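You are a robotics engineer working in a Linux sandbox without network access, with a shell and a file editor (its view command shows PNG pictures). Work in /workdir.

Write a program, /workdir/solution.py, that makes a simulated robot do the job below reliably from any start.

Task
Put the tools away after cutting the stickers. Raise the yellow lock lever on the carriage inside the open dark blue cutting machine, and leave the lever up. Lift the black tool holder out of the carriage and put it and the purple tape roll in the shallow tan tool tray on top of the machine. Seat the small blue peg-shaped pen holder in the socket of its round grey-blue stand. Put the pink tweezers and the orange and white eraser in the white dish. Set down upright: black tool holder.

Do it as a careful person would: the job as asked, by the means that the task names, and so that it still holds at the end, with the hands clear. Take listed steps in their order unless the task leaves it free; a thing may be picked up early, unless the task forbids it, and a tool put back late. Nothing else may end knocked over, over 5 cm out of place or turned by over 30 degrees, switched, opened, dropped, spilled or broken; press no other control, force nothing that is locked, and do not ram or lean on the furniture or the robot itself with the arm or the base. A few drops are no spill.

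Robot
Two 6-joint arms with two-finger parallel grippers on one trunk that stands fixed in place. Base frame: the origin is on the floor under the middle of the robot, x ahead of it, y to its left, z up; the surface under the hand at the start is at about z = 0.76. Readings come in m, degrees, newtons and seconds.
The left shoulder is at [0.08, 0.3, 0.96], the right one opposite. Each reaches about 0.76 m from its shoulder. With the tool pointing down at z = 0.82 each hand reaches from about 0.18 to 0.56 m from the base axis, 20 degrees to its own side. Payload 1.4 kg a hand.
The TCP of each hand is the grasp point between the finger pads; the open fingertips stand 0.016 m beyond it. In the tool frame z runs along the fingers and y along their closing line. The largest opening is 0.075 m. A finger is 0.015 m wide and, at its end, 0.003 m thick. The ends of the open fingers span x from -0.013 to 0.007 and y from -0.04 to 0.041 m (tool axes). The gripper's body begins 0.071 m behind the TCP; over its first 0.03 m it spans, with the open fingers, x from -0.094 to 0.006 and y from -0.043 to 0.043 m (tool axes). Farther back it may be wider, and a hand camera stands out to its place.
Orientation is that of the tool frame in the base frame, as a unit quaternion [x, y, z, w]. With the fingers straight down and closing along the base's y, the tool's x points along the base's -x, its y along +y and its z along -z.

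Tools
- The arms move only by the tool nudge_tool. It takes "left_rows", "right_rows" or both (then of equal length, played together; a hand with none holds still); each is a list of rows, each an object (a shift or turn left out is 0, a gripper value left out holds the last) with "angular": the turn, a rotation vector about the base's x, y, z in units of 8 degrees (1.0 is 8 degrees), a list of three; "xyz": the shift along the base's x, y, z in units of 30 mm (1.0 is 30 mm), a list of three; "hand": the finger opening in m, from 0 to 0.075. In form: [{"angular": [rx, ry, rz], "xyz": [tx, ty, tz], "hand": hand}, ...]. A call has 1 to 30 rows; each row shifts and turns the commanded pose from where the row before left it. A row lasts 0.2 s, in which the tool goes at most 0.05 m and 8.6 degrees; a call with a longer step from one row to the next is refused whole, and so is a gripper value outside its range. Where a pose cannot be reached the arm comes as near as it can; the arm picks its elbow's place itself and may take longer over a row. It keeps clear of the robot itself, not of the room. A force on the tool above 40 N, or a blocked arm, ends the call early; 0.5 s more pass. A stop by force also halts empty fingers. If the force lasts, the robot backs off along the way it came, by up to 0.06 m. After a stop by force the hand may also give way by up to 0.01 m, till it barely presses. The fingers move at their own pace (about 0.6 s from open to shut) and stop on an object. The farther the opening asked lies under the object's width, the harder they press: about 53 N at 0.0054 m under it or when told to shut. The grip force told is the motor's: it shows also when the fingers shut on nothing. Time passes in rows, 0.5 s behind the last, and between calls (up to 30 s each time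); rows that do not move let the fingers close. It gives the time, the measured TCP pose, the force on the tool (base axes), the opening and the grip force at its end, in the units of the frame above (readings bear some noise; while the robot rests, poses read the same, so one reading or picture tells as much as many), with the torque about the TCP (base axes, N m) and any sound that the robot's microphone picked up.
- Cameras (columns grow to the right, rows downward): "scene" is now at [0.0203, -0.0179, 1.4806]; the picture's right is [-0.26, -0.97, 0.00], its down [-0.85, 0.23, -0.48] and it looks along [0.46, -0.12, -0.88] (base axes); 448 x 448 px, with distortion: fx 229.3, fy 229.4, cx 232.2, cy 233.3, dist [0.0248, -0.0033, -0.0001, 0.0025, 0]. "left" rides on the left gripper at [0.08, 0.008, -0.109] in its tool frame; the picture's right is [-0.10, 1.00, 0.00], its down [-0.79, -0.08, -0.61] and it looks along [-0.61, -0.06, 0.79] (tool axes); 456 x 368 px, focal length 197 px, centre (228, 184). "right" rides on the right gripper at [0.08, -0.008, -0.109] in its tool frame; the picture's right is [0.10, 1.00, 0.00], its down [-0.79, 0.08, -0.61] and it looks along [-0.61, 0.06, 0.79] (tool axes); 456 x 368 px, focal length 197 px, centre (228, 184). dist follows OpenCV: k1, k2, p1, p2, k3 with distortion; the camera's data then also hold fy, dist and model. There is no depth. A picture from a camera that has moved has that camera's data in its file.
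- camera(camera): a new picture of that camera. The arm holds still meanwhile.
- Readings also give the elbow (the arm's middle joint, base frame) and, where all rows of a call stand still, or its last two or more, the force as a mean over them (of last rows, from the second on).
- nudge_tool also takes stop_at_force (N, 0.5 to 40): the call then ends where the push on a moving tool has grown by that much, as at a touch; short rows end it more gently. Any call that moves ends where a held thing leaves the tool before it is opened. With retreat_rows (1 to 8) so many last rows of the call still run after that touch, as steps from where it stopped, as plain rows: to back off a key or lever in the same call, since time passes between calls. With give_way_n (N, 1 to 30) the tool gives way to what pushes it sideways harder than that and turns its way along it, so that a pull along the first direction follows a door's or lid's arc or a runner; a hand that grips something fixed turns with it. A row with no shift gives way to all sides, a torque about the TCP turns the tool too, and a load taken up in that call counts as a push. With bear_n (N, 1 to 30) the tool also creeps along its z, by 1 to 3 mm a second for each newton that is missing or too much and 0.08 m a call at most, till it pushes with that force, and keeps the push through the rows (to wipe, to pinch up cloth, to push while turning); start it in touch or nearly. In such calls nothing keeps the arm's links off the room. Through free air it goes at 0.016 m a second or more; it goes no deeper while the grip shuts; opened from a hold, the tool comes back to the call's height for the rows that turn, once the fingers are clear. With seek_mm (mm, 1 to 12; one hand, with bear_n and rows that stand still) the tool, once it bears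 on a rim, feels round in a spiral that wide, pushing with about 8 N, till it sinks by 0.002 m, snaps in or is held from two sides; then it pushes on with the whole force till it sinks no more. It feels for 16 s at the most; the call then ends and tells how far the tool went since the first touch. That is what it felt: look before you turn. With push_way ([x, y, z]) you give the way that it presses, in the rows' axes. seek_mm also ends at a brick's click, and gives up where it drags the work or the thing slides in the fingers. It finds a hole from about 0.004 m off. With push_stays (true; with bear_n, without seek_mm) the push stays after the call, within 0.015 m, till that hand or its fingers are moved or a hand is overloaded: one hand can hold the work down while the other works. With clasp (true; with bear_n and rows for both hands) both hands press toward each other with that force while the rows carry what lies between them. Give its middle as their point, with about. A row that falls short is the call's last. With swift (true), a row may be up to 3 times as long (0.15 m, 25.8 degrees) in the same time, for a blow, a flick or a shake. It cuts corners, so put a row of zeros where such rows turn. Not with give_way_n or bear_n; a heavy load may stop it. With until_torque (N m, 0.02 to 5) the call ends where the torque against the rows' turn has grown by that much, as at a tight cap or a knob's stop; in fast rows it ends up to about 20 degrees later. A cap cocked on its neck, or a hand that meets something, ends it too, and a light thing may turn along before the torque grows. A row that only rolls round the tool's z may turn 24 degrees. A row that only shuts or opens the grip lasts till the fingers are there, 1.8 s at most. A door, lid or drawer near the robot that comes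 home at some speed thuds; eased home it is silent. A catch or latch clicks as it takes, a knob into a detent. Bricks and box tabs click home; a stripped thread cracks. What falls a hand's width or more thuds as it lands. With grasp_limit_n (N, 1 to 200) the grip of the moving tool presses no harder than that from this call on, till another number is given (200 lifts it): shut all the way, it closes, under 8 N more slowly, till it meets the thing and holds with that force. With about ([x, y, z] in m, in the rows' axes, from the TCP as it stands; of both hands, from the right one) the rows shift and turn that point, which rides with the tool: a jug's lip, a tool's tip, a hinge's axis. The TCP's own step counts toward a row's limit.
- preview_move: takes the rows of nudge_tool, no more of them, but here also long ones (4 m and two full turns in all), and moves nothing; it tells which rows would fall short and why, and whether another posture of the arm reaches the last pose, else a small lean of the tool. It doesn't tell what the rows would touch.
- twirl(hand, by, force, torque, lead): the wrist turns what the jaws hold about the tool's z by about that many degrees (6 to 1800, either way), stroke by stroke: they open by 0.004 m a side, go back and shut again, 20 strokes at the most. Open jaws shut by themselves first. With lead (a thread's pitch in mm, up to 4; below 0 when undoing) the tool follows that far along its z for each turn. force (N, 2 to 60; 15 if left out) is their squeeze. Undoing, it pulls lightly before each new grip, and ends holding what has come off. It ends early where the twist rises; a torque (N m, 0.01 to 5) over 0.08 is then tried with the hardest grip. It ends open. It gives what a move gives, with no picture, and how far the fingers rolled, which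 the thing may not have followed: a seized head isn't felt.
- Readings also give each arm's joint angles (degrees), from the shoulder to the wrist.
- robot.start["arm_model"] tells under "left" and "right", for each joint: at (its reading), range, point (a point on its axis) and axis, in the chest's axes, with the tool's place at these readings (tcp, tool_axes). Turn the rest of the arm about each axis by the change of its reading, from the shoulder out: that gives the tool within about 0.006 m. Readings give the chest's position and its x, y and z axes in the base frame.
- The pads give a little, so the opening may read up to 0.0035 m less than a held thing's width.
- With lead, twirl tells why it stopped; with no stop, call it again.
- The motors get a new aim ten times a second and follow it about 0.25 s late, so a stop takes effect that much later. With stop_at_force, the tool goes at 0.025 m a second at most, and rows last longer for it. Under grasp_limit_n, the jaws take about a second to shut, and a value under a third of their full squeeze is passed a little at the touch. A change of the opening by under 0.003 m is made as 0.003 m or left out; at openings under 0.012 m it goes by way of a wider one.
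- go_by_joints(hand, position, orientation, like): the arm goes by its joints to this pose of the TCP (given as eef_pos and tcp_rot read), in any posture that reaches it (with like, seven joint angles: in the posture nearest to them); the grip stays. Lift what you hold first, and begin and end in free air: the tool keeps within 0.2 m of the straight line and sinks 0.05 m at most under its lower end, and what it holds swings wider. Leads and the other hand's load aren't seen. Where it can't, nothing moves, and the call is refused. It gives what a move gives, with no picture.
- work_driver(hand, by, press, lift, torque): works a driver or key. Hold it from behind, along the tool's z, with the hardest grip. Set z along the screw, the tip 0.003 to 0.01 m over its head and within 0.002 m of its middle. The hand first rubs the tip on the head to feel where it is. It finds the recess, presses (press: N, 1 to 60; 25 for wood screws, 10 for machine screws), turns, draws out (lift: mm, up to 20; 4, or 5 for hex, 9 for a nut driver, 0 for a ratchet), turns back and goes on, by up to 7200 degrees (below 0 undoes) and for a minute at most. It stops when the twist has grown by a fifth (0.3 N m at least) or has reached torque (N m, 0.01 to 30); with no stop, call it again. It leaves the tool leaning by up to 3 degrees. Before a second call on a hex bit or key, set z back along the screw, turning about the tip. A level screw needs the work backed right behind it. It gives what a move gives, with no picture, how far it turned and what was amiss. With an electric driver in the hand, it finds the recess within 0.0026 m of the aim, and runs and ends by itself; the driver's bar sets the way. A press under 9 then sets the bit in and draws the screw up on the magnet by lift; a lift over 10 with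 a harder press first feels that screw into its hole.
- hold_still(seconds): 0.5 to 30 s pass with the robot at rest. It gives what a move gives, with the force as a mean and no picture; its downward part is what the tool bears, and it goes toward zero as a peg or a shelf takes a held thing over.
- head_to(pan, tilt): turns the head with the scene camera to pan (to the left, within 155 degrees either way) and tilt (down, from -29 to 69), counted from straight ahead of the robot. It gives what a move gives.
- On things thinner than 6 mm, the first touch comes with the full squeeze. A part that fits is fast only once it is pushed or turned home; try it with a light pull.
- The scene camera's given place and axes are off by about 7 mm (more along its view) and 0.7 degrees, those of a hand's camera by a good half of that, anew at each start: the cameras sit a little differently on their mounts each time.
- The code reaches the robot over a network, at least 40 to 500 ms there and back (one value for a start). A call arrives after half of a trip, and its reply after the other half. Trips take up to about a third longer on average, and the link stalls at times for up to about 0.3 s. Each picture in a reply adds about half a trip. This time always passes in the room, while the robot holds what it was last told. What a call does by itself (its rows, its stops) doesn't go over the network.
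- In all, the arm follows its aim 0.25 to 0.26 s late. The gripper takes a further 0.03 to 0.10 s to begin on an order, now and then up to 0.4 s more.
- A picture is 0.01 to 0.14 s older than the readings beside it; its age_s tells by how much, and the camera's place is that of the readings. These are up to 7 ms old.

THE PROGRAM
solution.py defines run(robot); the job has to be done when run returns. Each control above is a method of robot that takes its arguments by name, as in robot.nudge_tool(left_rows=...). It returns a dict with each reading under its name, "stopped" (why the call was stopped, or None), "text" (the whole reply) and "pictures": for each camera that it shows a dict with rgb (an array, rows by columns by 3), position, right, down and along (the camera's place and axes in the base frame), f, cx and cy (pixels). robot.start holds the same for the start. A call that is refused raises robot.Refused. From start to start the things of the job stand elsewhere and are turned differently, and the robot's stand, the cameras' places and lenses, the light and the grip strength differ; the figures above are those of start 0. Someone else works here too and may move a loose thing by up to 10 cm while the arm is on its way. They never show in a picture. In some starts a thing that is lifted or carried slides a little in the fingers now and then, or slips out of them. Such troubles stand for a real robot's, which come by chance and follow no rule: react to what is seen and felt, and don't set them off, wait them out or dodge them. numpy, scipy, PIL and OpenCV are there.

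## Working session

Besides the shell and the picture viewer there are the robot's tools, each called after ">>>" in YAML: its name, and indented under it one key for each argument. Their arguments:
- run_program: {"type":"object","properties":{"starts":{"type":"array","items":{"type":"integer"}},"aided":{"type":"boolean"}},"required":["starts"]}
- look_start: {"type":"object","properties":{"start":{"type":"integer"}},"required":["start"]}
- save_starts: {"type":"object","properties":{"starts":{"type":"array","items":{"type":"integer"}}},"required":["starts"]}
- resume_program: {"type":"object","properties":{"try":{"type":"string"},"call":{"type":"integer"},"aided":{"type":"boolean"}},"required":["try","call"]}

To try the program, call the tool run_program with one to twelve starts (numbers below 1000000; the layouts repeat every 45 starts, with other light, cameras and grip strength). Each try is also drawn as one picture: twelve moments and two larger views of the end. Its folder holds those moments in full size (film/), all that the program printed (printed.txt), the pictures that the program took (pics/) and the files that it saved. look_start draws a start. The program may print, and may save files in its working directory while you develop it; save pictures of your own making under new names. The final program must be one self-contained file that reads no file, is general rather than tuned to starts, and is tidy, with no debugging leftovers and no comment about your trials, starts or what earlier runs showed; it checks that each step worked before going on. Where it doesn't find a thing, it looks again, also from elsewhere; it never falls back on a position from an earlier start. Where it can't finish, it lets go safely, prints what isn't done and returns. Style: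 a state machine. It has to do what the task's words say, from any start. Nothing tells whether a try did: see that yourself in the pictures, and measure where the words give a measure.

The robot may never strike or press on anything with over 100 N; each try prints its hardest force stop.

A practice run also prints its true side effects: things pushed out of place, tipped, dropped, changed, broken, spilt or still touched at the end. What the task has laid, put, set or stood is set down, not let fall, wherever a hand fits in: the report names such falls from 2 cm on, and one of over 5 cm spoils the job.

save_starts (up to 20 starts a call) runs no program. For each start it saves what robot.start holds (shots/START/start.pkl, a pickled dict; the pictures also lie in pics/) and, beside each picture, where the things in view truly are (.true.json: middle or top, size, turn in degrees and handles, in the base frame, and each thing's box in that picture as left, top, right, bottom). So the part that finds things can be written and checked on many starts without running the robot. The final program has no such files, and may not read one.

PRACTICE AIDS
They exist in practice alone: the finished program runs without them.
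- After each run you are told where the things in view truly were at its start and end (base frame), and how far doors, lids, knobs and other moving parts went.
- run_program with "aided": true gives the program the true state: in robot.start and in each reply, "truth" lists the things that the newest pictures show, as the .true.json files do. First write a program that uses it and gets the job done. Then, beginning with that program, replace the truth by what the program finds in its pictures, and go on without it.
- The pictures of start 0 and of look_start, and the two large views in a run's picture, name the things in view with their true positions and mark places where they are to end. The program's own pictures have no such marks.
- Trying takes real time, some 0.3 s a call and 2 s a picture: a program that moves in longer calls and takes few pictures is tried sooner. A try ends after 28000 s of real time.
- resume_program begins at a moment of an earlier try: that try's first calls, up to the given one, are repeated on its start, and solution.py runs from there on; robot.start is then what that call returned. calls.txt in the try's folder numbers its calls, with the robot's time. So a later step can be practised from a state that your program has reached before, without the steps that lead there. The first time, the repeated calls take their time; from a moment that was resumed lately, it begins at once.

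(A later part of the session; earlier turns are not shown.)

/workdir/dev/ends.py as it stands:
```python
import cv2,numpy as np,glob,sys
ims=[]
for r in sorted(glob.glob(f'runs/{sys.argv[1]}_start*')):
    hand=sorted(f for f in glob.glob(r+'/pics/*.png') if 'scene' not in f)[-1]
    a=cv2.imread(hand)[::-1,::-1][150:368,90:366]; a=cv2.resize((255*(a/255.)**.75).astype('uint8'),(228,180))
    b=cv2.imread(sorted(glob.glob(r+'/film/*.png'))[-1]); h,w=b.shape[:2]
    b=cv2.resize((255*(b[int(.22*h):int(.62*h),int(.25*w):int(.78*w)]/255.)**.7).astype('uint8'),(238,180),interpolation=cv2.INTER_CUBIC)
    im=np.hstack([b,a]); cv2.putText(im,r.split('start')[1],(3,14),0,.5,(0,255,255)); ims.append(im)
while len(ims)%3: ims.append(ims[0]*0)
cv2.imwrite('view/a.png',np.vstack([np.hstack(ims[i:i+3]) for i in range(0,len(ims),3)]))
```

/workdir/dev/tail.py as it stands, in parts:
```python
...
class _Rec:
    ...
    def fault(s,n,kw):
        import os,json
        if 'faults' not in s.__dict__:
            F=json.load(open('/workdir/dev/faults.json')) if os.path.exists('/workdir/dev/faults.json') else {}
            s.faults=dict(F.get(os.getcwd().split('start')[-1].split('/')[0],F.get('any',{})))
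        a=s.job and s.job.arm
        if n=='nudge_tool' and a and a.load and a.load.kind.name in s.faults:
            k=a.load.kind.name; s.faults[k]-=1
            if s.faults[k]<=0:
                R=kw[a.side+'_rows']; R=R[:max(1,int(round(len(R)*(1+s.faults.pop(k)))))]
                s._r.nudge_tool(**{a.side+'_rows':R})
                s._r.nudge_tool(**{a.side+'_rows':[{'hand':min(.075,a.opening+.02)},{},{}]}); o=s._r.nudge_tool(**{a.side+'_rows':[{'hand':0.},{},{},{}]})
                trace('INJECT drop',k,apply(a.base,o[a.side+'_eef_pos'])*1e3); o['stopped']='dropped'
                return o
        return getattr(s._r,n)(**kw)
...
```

View /workdir/view/a.png

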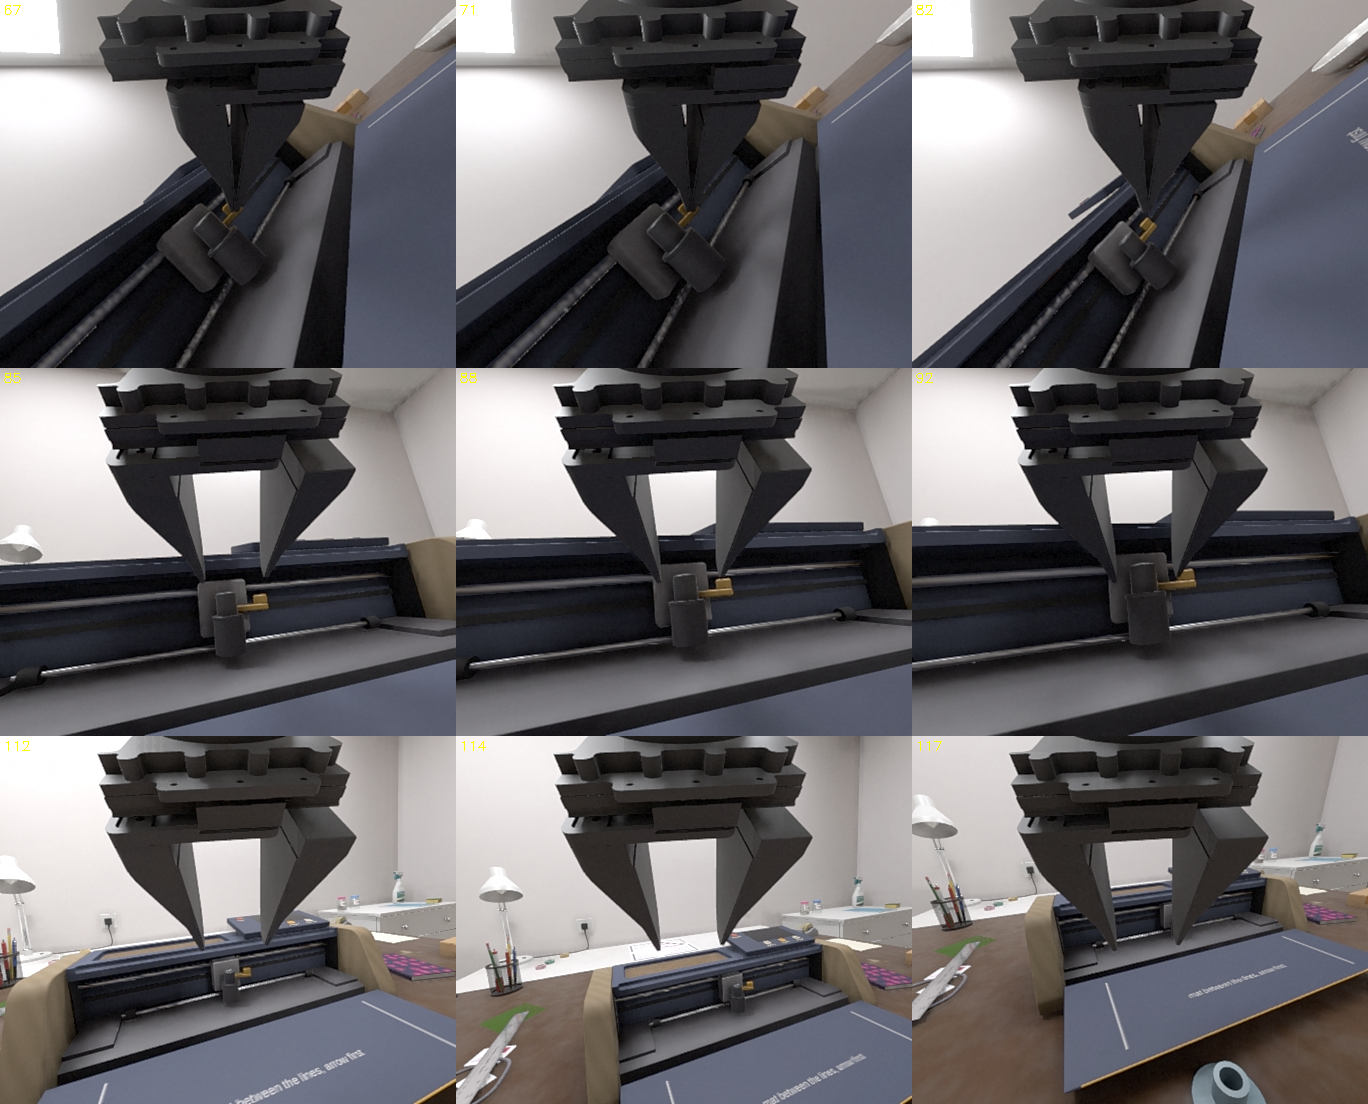

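>>> run_program:
  starts: [240,241,242,243,244,245,246,247,248,249,250,251]

```text
start 240: the program ran to its end; ended at 399 s after 201 calls; force stops 0; side effects: none; picture: runs/053_start240/film.png
truly, at the start (base frame, m): washi tape middle [0.418, 0.26, 0.767], turned -15.0 degrees; plotter tool tray top [0.753, 0.1, 0.886], turned -90.0 degrees; holder lock lever middle [0.678, -0.004, 0.84], turned to 0.0 degrees (shut 0.0, open 75.0); contour holder middle [0.679, 0.01, 0.829], turned -90.0 degrees; pen holder middle [0.419, 0.174, 0.785], turned -138.0 degrees; holder stand top [0.44, 0.1, 0.764], turned -90.0 degrees; craft tweezers middle [0.414, -0.245, 0.761], turned 180.0 degrees; sorting dish middle [0.524, -0.405, 0.781], turned 96.0 degrees; eraser middle [0.4, -0.374, 0.766], turned -32.0 degrees; tweezer leg middle [0.422, -0.245, 0.765], turned to -0.0 degrees (shut 0.0, open 3.0); holder stand middle [0.44, 0.1, 0.775], turned -90.0 degrees; plotter front cover middle [0.546, 0.0, 0.783], turned to 119.6 degrees (shut 0.0, open 120.0); notebook cover middle [0.712, -0.458, 0.772], turned to -0.0 degrees (shut 0.0, open 180.0); data lead connector middle [0.657, 0.564, 0.764], turned 117.0 degrees; plotter control panel middle [0.753, -0.126, 0.911], turned to 12.0 degrees (shut 12.0, open 62.0); data lead middle [0.735, 0.469, 0.763]
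truly, at the end (base frame, m): washi tape middle [0.75, 0.07, 0.893], turned -36.0 degrees; plotter tool tray top [0.753, 0.1, 0.886], turned -90.0 degrees; holder lock lever middle [0.688, -0.019, 0.84], turned to 75.0 degrees (shut 0.0, open 75.0); contour holder middle [0.753, 0.17, 0.911], turned -98.0 degrees; pen holder middle [0.442, 0.099, 0.789], turned -138.0 degrees; holder stand top [0.441, 0.099, 0.764], turned -89.0 degrees; craft tweezers middle [0.492, -0.398, 0.792], turned -170.0 degrees; sorting dish middle [0.524, -0.405, 0.781], turned 95.0 degrees; eraser middle [0.533, -0.417, 0.778], turned 30.0 degrees; tweezer leg middle [0.501, -0.397, 0.793], turned to -0.0 degrees (shut 0.0, open 3.0)
truly, parts that move: holder lock lever turns from 0 (shut) to 75 (open) degrees: 0 at the start, 0 to 75 on the way, 75 at the end; tweezer leg turns from 0 (shut) to 3 (open) degrees: -0 at the start, -0 to 0.1 on the way, -0 at the end; plotter front cover turns from 0 (shut) to 120 (open) degrees: 119.6 at the start, 119.6 to 119.6 on the way, 119.6 at the end; notebook cover turns from 0 (shut) to 180 (open) degrees: -0 at the start, -0 to -0 on the way, -0 at the end; plotter control panel turns from 12 (shut) to 62 (open) degrees: 12 at the start, 12 to 12 on the way, 12 at the end; plotter carriage slides from -52 (shut) to 252 (open) mm: 90 at the start, 90 to 91.5 on the way, 91.5 at the end; feed key slides from 0 (shut) to 2 (open) mm: -0 at the start, -0 to -0 on the way, -0 at the end; home key slides from 0 (shut) to 2 (open) mm: -0 at the start, -0 to -0 on the way, -0 at the end

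start 241: the program ran to its end; ended at 427 s after 207 calls; force stops 0; side effects: none; picture: runs/053_start241/film.png
truly, at the start (base frame, m): washi tape middle [0.524, 0.27, 0.767], turned 84.0 degrees; plotter tool tray top [0.703, 0.05, 0.886], turned -90.0 degrees; holder lock lever middle [0.628, -0.054, 0.84], turned to 0.0 degrees (shut 0.0, open 75.0); contour holder middle [0.629, -0.04, 0.829], turned -90.0 degrees; pen holder middle [0.294, 0.217, 0.785], turned -7.0 degrees; holder stand top [0.39, 0.05, 0.764], turned -90.0 degrees; craft tweezers middle [0.328, -0.159, 0.761], turned -64.0 degrees; sorting dish middle [0.49, -0.402, 0.781], turned -4.0 degrees; eraser middle [0.273, -0.416, 0.766], turned 88.0 degrees; tweezer leg middle [0.324, -0.153, 0.765], turned to -0.0 degrees (shut 0.0, open 3.0); holder stand middle [0.39, 0.05, 0.775], turned -90.0 degrees; plotter front cover middle [0.496, -0.05, 0.783], turned to 119.6 degrees (shut 0.0, open 120.0); feed key middle [0.671, -0.148, 0.91], slid to -0.0 (shut 0.0, open 0.002); data lead connector middle [0.607, 0.514, 0.764], turned 117.0 degrees; data lead middle [0.685, 0.419, 0.763]; plotter control panel middle [0.703, -0.176, 0.911], turned to 12.0 degrees (shut 12.0, open 62.0)
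truly, at the end (base frame, m): washi tape middle [0.701, 0.021, 0.893], turned 93.0 degrees; plotter tool tray top [0.703, 0.05, 0.886], turned -90.0 degrees; holder lock lever middle [0.638, -0.069, 0.84], turned to 75.0 degrees (shut 0.0, open 75.0); contour holder middle [0.701, 0.118, 0.911], turned -89.0 degrees; pen holder middle [0.391, 0.049, 0.789], turned 23.0 degrees; holder stand top [0.391, 0.05, 0.764], turned -90.0 degrees; craft tweezers middle [0.503, -0.374, 0.793], turned 38.0 degrees; sorting dish middle [0.49, -0.402, 0.781], turned -5.0 degrees; eraser middle [0.497, -0.413, 0.777], turned -148.0 degrees
truly, parts that move: holder lock lever turns from 0 (shut) to 75 (open) degrees: 0 at the start, 0 to 75 on the way, 75 at the end; tweezer leg turns from 0 (shut) to 3 (open) degrees: -0 at the start, -0 to 0.1 on the way, -0 at the end; plotter front cover turns from 0 (shut) to 120 (open) degrees: 119.6 at the start, 119.6 to 119.6 on the way, 119.6 at the end; feed key slides from 0 (shut) to 2 (open) mm: -0 at the start, -0 to -0 on the way, -0 at the end; plotter control panel turns from 12 (shut) to 62 (open) degrees: 12 at the start, 12 to 12 on the way, 12 at the end; notebook cover turns from 0 (shut) to 180 (open) degrees: -0 at the start, -0 to -0 on the way, -0 at the end; plotter carriage slides from -52 (shut) to 252 (open) mm: 90 at the start, 90 to 91.5 on the way, 91.5 at the end; power key slides from 0 (shut) to 2 (open) mm: -0 at the start, -0 to -0 on the way, -0 at the end

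start 242: the program ran to its end; ended at 427 s after 191 calls; force stops 0; side effects: eraser was dropped, not set down; eraser was let fall 10 cm into its place; picture: runs/053_start242/film.png
truly, at the start (base frame, m): washi tape middle [0.286, 0.305, 0.767], turned -145.0 degrees; plotter tool tray top [0.653, 0.1, 0.886], turned -90.0 degrees; holder lock lever middle [0.578, -0.004, 0.84], turned to 0.0 degrees (shut 0.0, open 75.0); contour holder middle [0.579, 0.01, 0.829], turned -90.0 degrees; pen holder middle [0.382, 0.339, 0.785], turned -173.0 degrees; holder stand top [0.34, 0.1, 0.764], turned -90.0 degrees; craft tweezers middle [0.344, -0.096, 0.761], turned -103.0 degrees; sorting dish middle [0.397, -0.311, 0.781], turned -178.0 degrees; eraser middle [0.289, -0.322, 0.766], turned -41.0 degrees; holder stand middle [0.34, 0.1, 0.775], turned -90.0 degrees; tweezer leg middle [0.346, -0.088, 0.765], turned to -0.0 degrees (shut 0.0, open 3.0); start key middle [0.621, -0.14, 0.91], slid to -0.0 (shut 0.0, open 0.002); notebook cover middle [0.612, -0.458, 0.772], turned to -0.0 degrees (shut 0.0, open 180.0); flowered notebook middle [0.612, -0.458, 0.765], turned -104.0 degrees; feed key middle [0.621, -0.098, 0.91], slid to -0.0 (shut 0.0, open 0.002); plotter control panel middle [0.653, -0.126, 0.911], turned to 12.0 degrees (shut 12.0, open 62.0)
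truly, at the end (base frame, m): washi tape middle [0.652, 0.073, 0.893], turned -107.0 degrees; plotter tool tray top [0.653, 0.1, 0.886], turned -90.0 degrees; holder lock lever middle [0.588, -0.017, 0.84], turned to 75.0 degrees (shut 0.0, open 75.0); contour holder middle [0.648, 0.172, 0.911], turned -127.0 degrees; pen holder middle [0.342, 0.1, 0.789], turned -153.0 degrees; holder stand top [0.341, 0.1, 0.764], turned -90.0 degrees; craft tweezers middle [0.375, -0.318, 0.793], turned -139.0 degrees; sorting dish middle [0.397, -0.311, 0.781], turned -178.0 degrees; eraser middle [0.397, -0.311, 0.775], turned 29.0 degrees; tweezer leg middle [0.381, -0.312, 0.795], turned to -0.0 degrees (shut 0.0, open 3.0)
truly, parts that move: holder lock lever turns from 0 (shut) to 75 (open) degrees: 0 at the start, 0 to 75 on the way, 75 at the end; tweezer leg turns from 0 (shut) to 3 (open) degrees: -0 at the start, -0 to -0 on the way, -0 at the end; start key slides from 0 (shut) to 2 (open) mm: -0 at the start, -0 to -0 on the way, -0 at the end; notebook cover turns from 0 (shut) to 180 (open) degrees: -0 at the start, -0 to -0 on the way, -0 at the end; feed key slides from 0 (shut) to 2 (open) mm: -0 at the start, -0 to -0 on the way, -0 at the end; plotter control panel turns from 12 (shut) to 62 (open) degrees: 12 at the start, 12 to 12 on the way, 12 at the end; plotter front cover turns from 0 (shut) to 120 (open) degrees: 119.6 at the start, 119.6 to 119.6 on the way, 119.6 at the end; power key slides from 0 (shut) to 2 (open) mm: -0 at the start, -0 to -0 on the way, -0 at the end
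Setback: the right arm was stopped: stopped in row 21 (right hand): the held thing left the tool; the commanded pose is now the measured one

start 243: the program ran to its end; ended at 397 s after 200 calls; force stops 0; side effects: none; picture: runs/053_start243/film.png
truly, at the start (base frame, m): washi tape middle [0.451, 0.355, 0.767], turned -14.0 degrees; plotter tool tray top [0.703, 0.05, 0.886], turned -90.0 degrees; holder lock lever middle [0.628, -0.054, 0.84], turned to 0.0 degrees (shut 0.0, open 75.0); contour holder middle [0.629, -0.04, 0.829], turned -90.0 degrees; pen holder middle [0.303, 0.14, 0.785], turned 81.0 degrees; holder stand top [0.39, 0.05, 0.764], turned -90.0 degrees; craft tweezers middle [0.337, -0.174, 0.761], turned -108.0 degrees; sorting dish middle [0.468, -0.358, 0.781], turned -93.0 degrees; eraser middle [0.291, -0.329, 0.766], turned 170.0 degrees; tweezer leg middle [0.339, -0.167, 0.765], turned to -0.0 degrees (shut 0.0, open 3.0); holder stand middle [0.39, 0.05, 0.775], turned -90.0 degrees; plotter front cover middle [0.496, -0.05, 0.783], turned to 119.6 degrees (shut 0.0, open 120.0); data lead connector middle [0.607, 0.514, 0.764], turned 117.0 degrees; plotter control panel middle [0.703, -0.176, 0.911], turned to 12.0 degrees (shut 12.0, open 62.0); data lead middle [0.685, 0.419, 0.763]; notebook cover middle [0.662, -0.508, 0.772], turned to -0.0 degrees (shut 0.0, open 180.0)
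truly, at the end (base frame, m): washi tape middle [0.701, 0.018, 0.893], turned -4.0 degrees; plotter tool tray top [0.703, 0.05, 0.886], turned -90.0 degrees; holder lock lever middle [0.638, -0.069, 0.84], turned to 75.0 degrees (shut 0.0, open 75.0); contour holder middle [0.703, 0.119, 0.911], turned -89.0 degrees; pen holder middle [0.391, 0.05, 0.789], turned 101.0 degrees; holder stand top [0.39, 0.05, 0.764], turned -90.0 degrees; craft tweezers middle [0.44, -0.359, 0.794], turned -144.0 degrees; sorting dish middle [0.468, -0.358, 0.781], turned -94.0 degrees; eraser middle [0.476, -0.367, 0.777], turned -137.0 degrees; tweezer leg middle [0.447, -0.354, 0.796], turned to -0.0 degrees (shut 0.0, open 3.0)
truly, parts that move: holder lock lever turns from 0 (shut) to 75 (open) degrees: 0 at the start, 0 to 75 on the way, 75 at the end; tweezer leg turns from 0 (shut) to 3 (open) degrees: -0 at the start, -0 to 0.1 on the way, -0 at the end; plotter front cover turns from 0 (shut) to 120 (open) degrees: 119.6 at the start, 119.6 to 119.6 on the way, 119.6 at the end; plotter control panel turns from 12 (shut) to 62 (open) degrees: 12 at the start, 12 to 12 on the way, 12 at the end; notebook cover turns from 0 (shut) to 180 (open) degrees: -0 at the start, -0 to -0 on the way, -0 at the end; plotter carriage slides from -52 (shut) to 252 (open) mm: 90 at the start, 90 to 91.4 on the way, 91.4 at the end; power key slides from 0 (shut) to 2 (open) mm: -0 at the start, -0 to -0 on the way, -0 at the end; home key slides from 0 (shut) to 2 (open) mm: -0 at the start, -0 to -0 on the way, -0 at the end

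start 244: the program ran to its end; ended at 400 s after 198 calls; force stops 0; side effects: none; picture: runs/053_start244/film.png
truly, at the start (base frame, m): washi tape middle [0.608, 0.346, 0.767], turned 149.0 degrees; plotter tool tray top [0.753, 0.1, 0.886], turned -90.0 degrees; holder lock lever middle [0.678, -0.004, 0.84], turned to 0.0 degrees (shut 0.0, open 75.0); contour holder middle [0.679, 0.01, 0.829], turned -90.0 degrees; pen holder middle [0.423, 0.307, 0.785], turned -22.0 degrees; holder stand top [0.44, 0.1, 0.764], turned -90.0 degrees; craft tweezers middle [0.363, -0.071, 0.761], turned -31.0 degrees; sorting dish middle [0.512, -0.316, 0.781], turned -117.0 degrees; eraser middle [0.435, -0.422, 0.766], turned 173.0 degrees; tweezer leg middle [0.356, -0.067, 0.765], turned to -0.0 degrees (shut 0.0, open 3.0); plotter front cover middle [0.546, 0.0, 0.783], turned to 119.6 degrees (shut 0.0, open 120.0); data lead connector middle [0.657, 0.564, 0.764], turned 117.0 degrees; start key middle [0.721, -0.14, 0.91], slid to -0.0 (shut 0.0, open 0.002); notebook cover middle [0.712, -0.458, 0.772], turned to -0.0 degrees (shut 0.0, open 180.0); feed key middle [0.721, -0.098, 0.91], slid to -0.0 (shut 0.0, open 0.002); plotter control panel middle [0.753, -0.126, 0.911], turned to 12.0 degrees (shut 12.0, open 62.0)
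truly, at the end (base frame, m): washi tape middle [0.75, 0.072, 0.893], turned 160.0 degrees; plotter tool tray top [0.753, 0.1, 0.886], turned -90.0 degrees; holder lock lever middle [0.688, -0.019, 0.84], turned to 75.0 degrees (shut 0.0, open 75.0); contour holder middle [0.746, 0.168, 0.911], turned -99.0 degrees; pen holder middle [0.44, 0.1, 0.789], turned -13.0 degrees; holder stand top [0.44, 0.1, 0.764], turned -90.0 degrees; craft tweezers middle [0.503, -0.34, 0.795], turned 24.0 degrees; sorting dish middle [0.513, -0.317, 0.781], turned -116.0 degrees; eraser middle [0.5, -0.307, 0.779], turned -146.0 degrees; tweezer leg middle [0.495, -0.339, 0.796], turned to -0.0 degrees (shut 0.0, open 3.0)
truly, parts that move: holder lock lever turns from 0 (shut) to 75 (open) degrees: 0 at the start, 0 to 75 on the way, 75 at the end; tweezer leg turns from 0 (shut) to 3 (open) degrees: -0 at the start, -0 to -0 on the way, -0 at the end; plotter front cover turns from 0 (shut) to 120 (open) degrees: 119.6 at the start, 119.6 to 119.6 on the way, 119.6 at the end; start key slides from 0 (shut) to 2 (open) mm: -0 at the start, -0 to -0 on the way, -0 at the end; notebook cover turns from 0 (shut) to 180 (open) degrees: -0 at the start, -0 to -0 on the way, -0 at the end; feed key slides from 0 (shut) to 2 (open) mm: -0 at the start, -0 to -0 on the way, -0 at the end; plotter control panel turns from 12 (shut) to 62 (open) degrees: 12 at the start, 12 to 12 on the way, 12 at the end; home key slides from 0 (shut) to 2 (open) mm: -0 at the start, -0 to -0 on the way, -0 at the end

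start 245: the program ran to its end; ended at 413 s after 198 calls; force stops 0; side effects: none; picture: runs/053_start245/film.png
truly, at the start (base frame, m): washi tape middle [0.432, 0.42, 0.767], turned -72.0 degrees; plotter tool tray top [0.803, 0.15, 0.886], turned -90.0 degrees; holder lock lever middle [0.728, 0.046, 0.84], turned to 0.0 degrees (shut 0.0, open 75.0); contour holder middle [0.729, 0.06, 0.829], turned -90.0 degrees; pen holder middle [0.545, 0.306, 0.785], turned -159.0 degrees; holder stand top [0.49, 0.15, 0.764], turned -90.0 degrees; craft tweezers middle [0.417, -0.184, 0.761], turned 141.0 degrees; sorting dish middle [0.563, -0.393, 0.781], turned -64.0 degrees; eraser middle [0.434, -0.342, 0.766], turned -129.0 degrees; tweezer leg middle [0.423, -0.189, 0.765], turned to -0.0 degrees (shut 0.0, open 3.0); notebook cover middle [0.762, -0.408, 0.772], turned to -0.0 degrees (shut 0.0, open 180.0); flowered notebook middle [0.762, -0.408, 0.765], turned -104.0 degrees; data lead connector middle [0.707, 0.614, 0.764], turned 117.0 degrees; home key middle [0.771, -0.132, 0.91], slid to -0.0 (shut 0.0, open 0.002); plotter front cover middle [0.596, 0.05, 0.783], turned to 119.6 degrees (shut 0.0, open 120.0); start key middle [0.771, -0.09, 0.91], slid to -0.0 (shut 0.0, open 0.002)
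truly, at the end (base frame, m): washi tape middle [0.797, 0.123, 0.893], turned -72.0 degrees; plotter tool tray top [0.803, 0.15, 0.886], turned -90.0 degrees; holder lock lever middle [0.738, 0.032, 0.84], turned to 75.0 degrees (shut 0.0, open 75.0); contour holder middle [0.795, 0.22, 0.911], turned -96.0 degrees; pen holder middle [0.493, 0.148, 0.789], turned -139.0 degrees; holder stand top [0.493, 0.148, 0.764], turned -88.0 degrees; craft tweezers middle [0.579, -0.367, 0.795], turned -152.0 degrees; sorting dish middle [0.563, -0.392, 0.781], turned -65.0 degrees; eraser middle [0.568, -0.405, 0.778], turned -152.0 degrees
truly, parts that move: holder lock lever turns from 0 (shut) to 75 (open) degrees: 0 at the start, 0 to 75 on the way, 75 at the end; tweezer leg turns from 0 (shut) to 3 (open) degrees: -0 at the start, -0 to 0.1 on the way, -0 at the end; notebook cover turns from 0 (shut) to 180 (open) degrees: -0 at the start, -0 to -0 on the way, -0 at the end; home key slides from 0 (shut) to 2 (open) mm: -0 at the start, -0 to -0 on the way, -0 at the end; plotter front cover turns from 0 (shut) to 120 (open) degrees: 119.6 at the start, 119.6 to 119.6 on the way, 119.6 at the end; start key slides from 0 (shut) to 2 (open) mm: -0 at the start, -0 to -0 on the way, -0 at the end; plotter carriage slides from -52 (shut) to 252 (open) mm: 90 at the start, 90 to 90.3 on the way, 90.2 at the end; plotter control panel turns from 12 (shut) to 62 (open) degrees: 12 at the start, 12 to 12 on the way, 12 at the end

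start 246: the program ran to its end; ended at 378 s after 197 calls; force stops 0; side effects: none; picture: runs/053_start246/film.png
truly, at the start (base frame, m): washi tape middle [0.514, 0.432, 0.767], turned 53.0 degrees; plotter tool tray top [0.653, 0.2, 0.886], turned -90.0 degrees; contour holder middle [0.579, 0.11, 0.829], turned -90.0 degrees; pen holder middle [0.252, 0.291, 0.785], turned -155.0 degrees; holder stand top [0.34, 0.2, 0.764], turned -90.0 degrees; craft tweezers middle [0.266, -0.228, 0.761], turned -13.0 degrees; sorting dish middle [0.407, -0.232, 0.781], turned 74.0 degrees; eraser middle [0.327, -0.372, 0.766], turned 49.0 degrees; tweezer leg middle [0.258, -0.226, 0.765], turned to -0.0 degrees (shut 0.0, open 3.0); notebook cover middle [0.612, -0.358, 0.772], turned to -0.0 degrees (shut 0.0, open 180.0); flowered notebook middle [0.612, -0.358, 0.765], turned -104.0 degrees; data lead connector middle [0.557, 0.664, 0.764], turned 117.0 degrees; home key middle [0.621, -0.082, 0.91], slid to -0.0 (shut 0.0, open 0.002); start key middle [0.621, -0.04, 0.91], slid to -0.0 (shut 0.0, open 0.002); data lead middle [0.635, 0.569, 0.763]; plotter control panel middle [0.653, -0.026, 0.911], turned to 12.0 degrees (shut 12.0, open 62.0)
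truly, at the end (base frame, m): washi tape middle [0.653, 0.171, 0.893], turned 54.0 degrees; plotter tool tray top [0.653, 0.2, 0.886], turned -90.0 degrees; holder lock lever middle [0.588, 0.082, 0.84], turned to 75.0 degrees (shut 0.0, open 75.0); contour holder middle [0.651, 0.271, 0.911], turned -128.0 degrees; pen holder middle [0.338, 0.2, 0.789], turned -145.0 degrees; holder stand top [0.338, 0.2, 0.764], turned -89.0 degrees; craft tweezers middle [0.41, -0.203, 0.794], turned 48.0 degrees; sorting dish middle [0.407, -0.232, 0.781], turned 74.0 degrees; eraser middle [0.416, -0.241, 0.778], turned 40.0 degrees; small parcel middle [0.57, -0.62, 0.78], turned -85.0 degrees
truly, parts that move: tweezer leg turns from 0 (shut) to 3 (open) degrees: -0 at the start, -0 to 0.3 on the way, -0 at the end; notebook cover turns from 0 (shut) to 180 (open) degrees: -0 at the start, -0 to -0 on the way, -0 at the end; home key slides from 0 (shut) to 2 (open) mm: -0 at the start, -0 to -0 on the way, -0 at the end; start key slides from 0 (shut) to 2 (open) mm: -0 at the start, -0 to -0 on the way, -0 at the end; plotter control panel turns from 12 (shut) to 62 (open) degrees: 12 at the start, 12 to 12 on the way, 12 at the end; feed key slides from 0 (shut) to 2 (open) mm: -0 at the start, -0 to -0 on the way, -0 at the end; plotter carriage slides from -52 (shut) to 252 (open) mm: 90 at the start, 90 to 90.4 on the way, 90.4 at the end; plotter front cover turns from 0 (shut) to 120 (open) degrees: 119.6 at the start, 119.6 to 119.6 on the way, 119.6 at the end

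start 247: the program ran to its end; ended at 454 s after 236 calls; force stops 0; side effects: none; picture: runs/053_start247/film.png
truly, at the start (base frame, m): washi tape middle [0.418, 0.355, 0.767], turned -103.0 degrees; plotter tool tray top [0.803, 0.15, 0.886], turned -90.0 degrees; holder lock lever middle [0.728, 0.046, 0.84], turned to 0.0 degrees (shut 0.0, open 75.0); contour holder middle [0.729, 0.06, 0.829], turned -90.0 degrees; pen holder middle [0.487, 0.399, 0.785], turned 151.0 degrees; holder stand top [0.49, 0.15, 0.764], turned -90.0 degrees; craft tweezers middle [0.452, -0.093, 0.761], turned -21.0 degrees; sorting dish middle [0.457, -0.222, 0.781], turned 21.0 degrees; eraser middle [0.451, -0.344, 0.766], turned 175.0 degrees; holder stand middle [0.49, 0.15, 0.775], turned -90.0 degrees; tweezer leg middle [0.445, -0.09, 0.765], turned to -0.0 degrees (shut 0.0, open 3.0); plotter front cover middle [0.596, 0.05, 0.783], turned to 119.6 degrees (shut 0.0, open 120.0); notebook cover middle [0.762, -0.408, 0.772], turned to -0.0 degrees (shut 0.0, open 180.0); flowered notebook middle [0.762, -0.408, 0.765], turned -104.0 degrees; plotter carriage middle [0.751, 0.059, 0.837], slid to 0.09 (shut -0.052, open 0.252); start key middle [0.771, -0.09, 0.91], slid to -0.0 (shut 0.0, open 0.002)
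truly, at the end (base frame, m): washi tape middle [0.799, 0.121, 0.893], turned -97.0 degrees; plotter tool tray top [0.803, 0.15, 0.886], turned -90.0 degrees; holder lock lever middle [0.738, 0.032, 0.84], turned to 75.0 degrees (shut 0.0, open 75.0); contour holder middle [0.795, 0.219, 0.911], turned -86.0 degrees; pen holder middle [0.494, 0.148, 0.789], turned 150.0 degrees; holder stand top [0.493, 0.149, 0.764], turned -89.0 degrees; craft tweezers middle [0.446, -0.246, 0.795], turned 20.0 degrees; sorting dish middle [0.457, -0.222, 0.781], turned 21.0 degrees; eraser middle [0.453, -0.215, 0.776], turned -147.0 degrees
truly, parts that move: holder lock lever turns from 0 (shut) to 75 (open) degrees: 0 at the start, 0 to 75 on the way, 75 at the end; tweezer leg turns from 0 (shut) to 3 (open) degrees: -0 at the start, -0 to -0 on the way, -0 at the end; plotter front cover turns from 0 (shut) to 120 (open) degrees: 119.6 at the start, 119.6 to 119.6 on the way, 119.6 at the end; notebook cover turns from 0 (shut) to 180 (open) degrees: -0 at the start, -0 to -0 on the way, -0 at the end; plotter carriage slides from -52 (shut) to 252 (open) mm: 90 at the start, 90 to 90.3 on the way, 90.2 at the end; start key slides from 0 (shut) to 2 (open) mm: -0 at the start, -0 to -0 on the way, -0 at the end; home key slides from 0 (shut) to 2 (open) mm: -0 at the start, -0 to -0 on the way, -0 at the end; feed key slides from 0 (shut) to 2 (open) mm: -0 at the start, -0 to -0 on the way, -0 at the end
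Setback: the right arm was stopped: stopped in row 6 (right hand): the held thing left the tool; the commanded pose is now the measured one

start 248: the program ran to its end; ended at 460 s after 195 calls; force stops 0; side effects: none; picture: runs/053_start248/film.png
truly, at the start (base frame, m): washi tape middle [0.495, 0.249, 0.767], turned -162.0 degrees; plotter tool tray top [0.703, 0.05, 0.886], turned -90.0 degrees; holder lock lever middle [0.628, -0.054, 0.84], turned to 0.0 degrees (shut 0.0, open 75.0); contour holder middle [0.629, -0.04, 0.829], turned -90.0 degrees; pen holder middle [0.299, 0.172, 0.772], turned -68.0 degrees; holder stand top [0.39, 0.05, 0.764], turned -90.0 degrees; craft tweezers middle [0.34, -0.079, 0.761], turned -73.0 degrees; sorting dish middle [0.449, -0.406, 0.781], turned 179.0 degrees; eraser middle [0.335, -0.357, 0.766], turned 52.0 degrees; tweezer leg middle [0.337, -0.072, 0.765], turned to -0.0 degrees (shut 0.0, open 3.0); holder stand middle [0.39, 0.05, 0.775], turned -90.0 degrees; plotter front cover middle [0.496, -0.05, 0.783], turned to 119.6 degrees (shut 0.0, open 120.0); feed key middle [0.671, -0.148, 0.91], slid to -0.0 (shut 0.0, open 0.002); data lead connector middle [0.607, 0.514, 0.764], turned 117.0 degrees; plotter control panel middle [0.703, -0.176, 0.911], turned to 12.0 degrees (shut 12.0, open 62.0); data lead middle [0.685, 0.419, 0.763]
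truly, at the end (base frame, m): washi tape middle [0.698, 0.022, 0.893], turned -151.0 degrees; plotter tool tray top [0.703, 0.05, 0.886], turned -90.0 degrees; holder lock lever middle [0.638, -0.069, 0.84], turned to 74.9 degrees (shut 0.0, open 75.0); contour holder middle [0.701, 0.12, 0.911], turned -89.0 degrees; pen holder middle [0.389, 0.049, 0.789], turned -37.0 degrees; holder stand top [0.388, 0.049, 0.764], turned -87.0 degrees; craft tweezers middle [0.42, -0.405, 0.794], turned -148.0 degrees; sorting dish middle [0.449, -0.406, 0.781], turned 179.0 degrees; eraser middle [0.461, -0.416, 0.778], turned 40.0 degrees; tweezer leg middle [0.428, -0.402, 0.796], turned to -0.0 degrees (shut 0.0, open 3.0)
truly, parts that move: holder lock lever turns from 0 (shut) to 75 (open) degrees: 0 at the start, 0 to 75 on the way, 74.9 at the end; tweezer leg turns from 0 (shut) to 3 (open) degrees: -0 at the start, -0 to 1.2 on the way, -0 at the end; plotter front cover turns from 0 (shut) to 120 (open) degrees: 119.6 at the start, 119.6 to 119.6 on the way, 119.6 at the end; feed key slides from 0 (shut) to 2 (open) mm: -0 at the start, -0 to -0 on the way, -0 at the end; plotter control panel turns from 12 (shut) to 62 (open) degrees: 12 at the start, 12 to 12 on the way, 12 at the end; notebook cover turns from 0 (shut) to 180 (open) degrees: -0 at the start, -0 to -0 on the way, -0 at the end; plotter carriage slides from -52 (shut) to 252 (open) mm: 90 at the start, 90 to 91.1 on the way, 91 at the end; home key slides from 0 (shut) to 2 (open) mm: -0 at the start, -0 to -0 on the way, -0 at the end

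start 249: the program ran to its end; ended at 398 s after 201 calls; force stops 0; side effects: none; picture: runs/053_start249/film.png
truly, at the start (base frame, m): washi tape middle [0.47, 0.392, 0.767], turned 21.0 degrees; plotter tool tray top [0.753, 0.1, 0.886], turned -90.0 degrees; holder lock lever middle [0.678, -0.004, 0.84], turned to 0.0 degrees (shut 0.0, open 75.0); contour holder middle [0.679, 0.01, 0.829], turned -90.0 degrees; pen holder middle [0.36, 0.219, 0.785], turned 95.0 degrees; holder stand top [0.44, 0.1, 0.764], turned -90.0 degrees; craft tweezers middle [0.453, -0.185, 0.761], turned 80.0 degrees; sorting dish middle [0.506, -0.352, 0.781], turned -94.0 degrees; eraser middle [0.345, -0.31, 0.766], turned 118.0 degrees; tweezer leg middle [0.452, -0.192, 0.765], turned to -0.0 degrees (shut 0.0, open 3.0); holder stand middle [0.44, 0.1, 0.775], turned -90.0 degrees; plotter front cover middle [0.546, 0.0, 0.783], turned to 119.6 degrees (shut 0.0, open 120.0); notebook cover middle [0.712, -0.458, 0.772], turned to -0.0 degrees (shut 0.0, open 180.0); data lead connector middle [0.657, 0.564, 0.764], turned 117.0 degrees; plotter control panel middle [0.753, -0.126, 0.911], turned to 12.0 degrees (shut 12.0, open 62.0); data lead middle [0.735, 0.469, 0.763]
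truly, at the end (base frame, m): washi tape middle [0.751, 0.071, 0.893], turned 22.0 degrees; plotter tool tray top [0.753, 0.1, 0.886], turned -90.0 degrees; holder lock lever middle [0.688, -0.018, 0.84], turned to 74.9 degrees (shut 0.0, open 75.0); contour holder middle [0.752, 0.169, 0.911], turned -88.0 degrees; pen holder middle [0.441, 0.099, 0.789], turned 95.0 degrees; holder stand top [0.441, 0.099, 0.764], turned -90.0 degrees; craft tweezers middle [0.502, -0.383, 0.794], turned 43.0 degrees; sorting dish middle [0.506, -0.352, 0.781], turned -94.0 degrees; eraser middle [0.497, -0.345, 0.778], turned -150.0 degrees; tweezer leg middle [0.497, -0.387, 0.8], turned to -0.0 degrees (shut 0.0, open 3.0)
truly, parts that move: holder lock lever turns from 0 (shut) to 75 (open) degrees: 0 at the start, 0 to 75 on the way, 74.9 at the end; tweezer leg turns from 0 (shut) to 3 (open) degrees: -0 at the start, -0 to 0.2 on the way, -0 at the end; plotter front cover turns from 0 (shut) to 120 (open) degrees: 119.6 at the start, 119.6 to 119.6 on the way, 119.6 at the end; notebook cover turns from 0 (shut) to 180 (open) degrees: -0 at the start, -0 to -0 on the way, -0 at the end; plotter control panel turns from 12 (shut) to 62 (open) degrees: 12 at the start, 12 to 12 on the way, 12 at the end; plotter carriage slides from -52 (shut) to 252 (open) mm: 90 at the start, 90 to 90.6 on the way, 90.5 at the end; start key slides from 0 (shut) to 2 (open) mm: -0 at the start, -0 to -0 on the way, -0 at the end; feed key slides from 0 (shut) to 2 (open) mm: -0 at the start, -0 to -0 on the way, -0 at the end

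start 250: the program ran to its end; ended at 526 s after 246 calls; force stops 0; side effects: none; picture: runs/053_start250/film.png
truly, at the start (base frame, m): washi tape middle [0.117, 0.67, 0.767], turned -44.0 degrees; holder lock lever middle [0.553, 0.547, 0.84], turned to 0.0 degrees (shut 0.0, open 75.0); contour holder middle [0.544, 0.558, 0.829], turned -45.0 degrees; pen holder middle [0.193, 0.596, 0.785], turned 50.0 degrees; holder stand top [0.311, 0.453, 0.764], turned -45.0 degrees; craft tweezers middle [0.485, 0.152, 0.761], turned 89.0 degrees; sorting dish middle [0.69, 0.156, 0.781], turned -42.0 degrees; eraser middle [0.656, 0.008, 0.766], turned -102.0 degrees; plotter front cover middle [0.457, 0.457, 0.783], turned to 119.6 degrees (shut 0.0, open 120.0); holder stand middle [0.311, 0.453, 0.775], turned -45.0 degrees; tweezer leg middle [0.485, 0.145, 0.765], turned to -0.0 degrees (shut 0.0, open 3.0); plotter carriage middle [0.56, 0.573, 0.837], slid to 0.09 (shut -0.052, open 0.252); feed key middle [0.65, 0.511, 0.91], slid to -0.0 (shut 0.0, open 0.002); start key middle [0.68, 0.481, 0.91], slid to -0.0 (shut 0.0, open 0.002); home key middle [0.71, 0.452, 0.91], slid to -0.0 (shut 0.0, open 0.002); craft plotter middle [0.574, 0.574, 0.829], turned -45.0 degrees
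truly, at the end (base frame, m): washi tape middle [0.512, 0.691, 0.893], turned -14.0 degrees; plotter tool tray top [0.532, 0.674, 0.886], turned -45.0 degrees; contour holder middle [0.582, 0.625, 0.911], turned -85.0 degrees; pen holder middle [0.314, 0.453, 0.789], turned 79.0 degrees; holder stand top [0.313, 0.452, 0.764], turned -44.0 degrees; craft tweezers middle [0.711, 0.17, 0.791], turned -155.0 degrees; sorting dish middle [0.69, 0.153, 0.781], turned -45.0 degrees; eraser middle [0.697, 0.148, 0.776], turned -132.0 degrees; holder stand middle [0.313, 0.452, 0.775], turned -44.0 degrees
truly, parts that move: holder lock lever turns from 0 (shut) to 75 (open) degrees: 0 at the start, 0 to 75 on the way, 75 at the end; plotter front cover turns from 0 (shut) to 120 (open) degrees: 119.6 at the start, 119.6 to 119.6 on the way, 119.6 at the end; tweezer leg turns from 0 (shut) to 3 (open) degrees: -0 at the start, -0 to 0.1 on the way, -0 at the end; plotter carriage slides from -52 (shut) to 252 (open) mm: 90 at the start, 90 to 91.5 on the way, 91.5 at the end; feed key slides from 0 (shut) to 2 (open) mm: -0 at the start, -0 to -0 on the way, -0 at the end; start key slides from 0 (shut) to 2 (open) mm: -0 at the start, -0 to -0 on the way, -0 at the end; home key slides from 0 (shut) to 2 (open) mm: -0 at the start, -0 to -0 on the way, -0 at the end; plotter control panel turns from 12 (shut) to 62 (open) degrees: 12 at the start, 12 to 12 on the way, 12 at the end

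start 251: the program ran to its end; ended at 555 s after 239 calls; force stops 0; side effects: none; picture: runs/053_start251/film.png
truly, at the start (base frame, m): washi tape middle [0.267, 0.241, 0.767], turned 14.0 degrees; plotter tool tray top [0.603, 0.32, 0.886], turned -45.0 degrees; contour holder middle [0.615, 0.204, 0.829], turned -45.0 degrees; pen holder middle [0.247, 0.067, 0.785], turned 177.0 degrees; holder stand top [0.382, 0.099, 0.764], turned -45.0 degrees; craft tweezers middle [0.531, -0.151, 0.761], turned -151.0 degrees; sorting dish middle [0.798, -0.185, 0.781], turned 54.0 degrees; eraser middle [0.709, -0.351, 0.766], turned 17.0 degrees; holder stand middle [0.382, 0.099, 0.775], turned -45.0 degrees; tweezer leg middle [0.537, -0.147, 0.765], turned to -0.0 degrees (shut 0.0, open 3.0); plotter carriage middle [0.631, 0.219, 0.837], slid to 0.09 (shut -0.052, open 0.252); plotter front cover middle [0.528, 0.103, 0.783], turned to 119.6 degrees (shut 0.0, open 120.0); craft plotter middle [0.644, 0.22, 0.829], turned -45.0 degrees; data lead middle [0.33, 0.569, 0.763]; steel ruler middle [0.397, 0.613, 0.766], turned -129.0 degrees; data lead connector middle [0.208, 0.581, 0.764], turned 162.0 degrees
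truly, at the end (base frame, m): washi tape middle [0.624, 0.298, 0.893], turned -56.0 degrees; plotter tool tray top [0.603, 0.32, 0.886], turned -45.0 degrees; holder lock lever middle [0.641, 0.191, 0.84], turned to 75.0 degrees (shut 0.0, open 75.0); contour holder middle [0.552, 0.369, 0.911], turned -114.0 degrees; pen holder middle [0.381, 0.101, 0.789], turned 34.0 degrees; holder stand top [0.38, 0.1, 0.764], turned -42.0 degrees; sorting dish middle [0.798, -0.185, 0.781], turned 54.0 degrees; eraser middle [0.802, -0.185, 0.786], turned 15.0 degrees; data lead connector middle [0.208, 0.581, 0.764], turned 162.0 degrees; data lead connector middle [0.266, 0.632, 0.764], turned 179.0 degrees; blank card middle [0.071, 0.728, 0.761], its own corners [[-0.036, 0.707, 0.76], [0.056, 0.62, 0.76], [0.178, 0.75, 0.76], [0.085, 0.837, 0.76]], 100% lying open; data lead middle [0.33, 0.569, 0.763]; paper offcut middle [0.356, 0.569, 0.761], its own corners [[0.339, 0.592, 0.76], [0.344, 0.543, 0.76], [0.374, 0.546, 0.76], [0.369, 0.595, 0.76]], 100% lying open; steel ruler middle [0.397, 0.613, 0.766], turned -129.0 degrees; gift tag middle [0.393, 0.617, 0.761], its own corners [[0.361, 0.634, 0.76], [0.39, 0.581, 0.76], [0.425, 0.601, 0.76], [0.395, 0.653, 0.76]], 100% lying open; chipboard plaque middle [0.209, 0.852, 0.761], turned -42.0 degrees
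truly, parts that move: tweezer leg turns from 0 (shut) to 3 (open) degrees: -0 at the start, -0 to 2.7 on the way, -0 at the end; plotter carriage slides from -52 (shut) to 252 (open) mm: 90 at the start, 90 to 90.4 on the way, 90.4 at the end; plotter front cover turns from 0 (shut) to 120 (open) degrees: 119.6 at the start, 119.6 to 119.6 on the way, 119.6 at the end; plotter control panel turns from 12 (shut) to 62 (open) degrees: 12 at the start, 12 to 12 on the way, 12 at the end; start key slides from 0 (shut) to 2 (open) mm: -0 at the start, -0 to -0 on the way, -0 at the end; holder lock lever turns from 0 (shut) to 75 (open) degrees: 0 at the start, 0 to 75 on the way, 75 at the end; notebook cover turns from 0 (shut) to 180 (open) degrees: -0 at the start, -0 to -0 on the way, -0 at the end; home key slides from 0 (shut) to 2 (open) mm: -0 at the start, -0 to -0 on the way, -0 at the end
```

```bash
cd /workdir && python dev/ends.py 053 && cp view/a.png view/b.png && tail -32 runs/053_start242/calls.txt | tr '\n' ';' | sed 's/nudge_tool/n/g'; echo; ls runs/053_start242/pics | grep png | tail -12 | tr '\n' ' '
```

```text
160 353.6 s camera;161 360.5 s n;162 360.8 s camera;163 368.0 s n;164 369.6 s n;165 370.0 s camera;166 371.6 s n;167 373.6 s n;168 374.0 s camera;169 375.4 s n;170 377.5 s n;171 379.5 s n;172 381.1 s n;173 382.3 s n;174 384.9 s n;175 387.6 s n;176 393.5 s n;177 399.8 s n;178 401.1 s head_to;179 401.4 s camera;180 403.4 s head_to;181 403.7 s camera;182 405.9 s head_to;183 406.2 s camera;184 408.7 s head_to;185 409.0 s camera;186 411.8 s head_to;187 412.1 s camera;188 418.4 s n;189 420.2 s n;190 420.5 s camera;191 426.4 s n;
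178_right.png 191_right.png 194_scene.png 196_right.png 199_right.png 203_right.png 215_scene.png 217_scene.png 219_scene.png 221_scene.png 223_scene.png 226_right.png 
```

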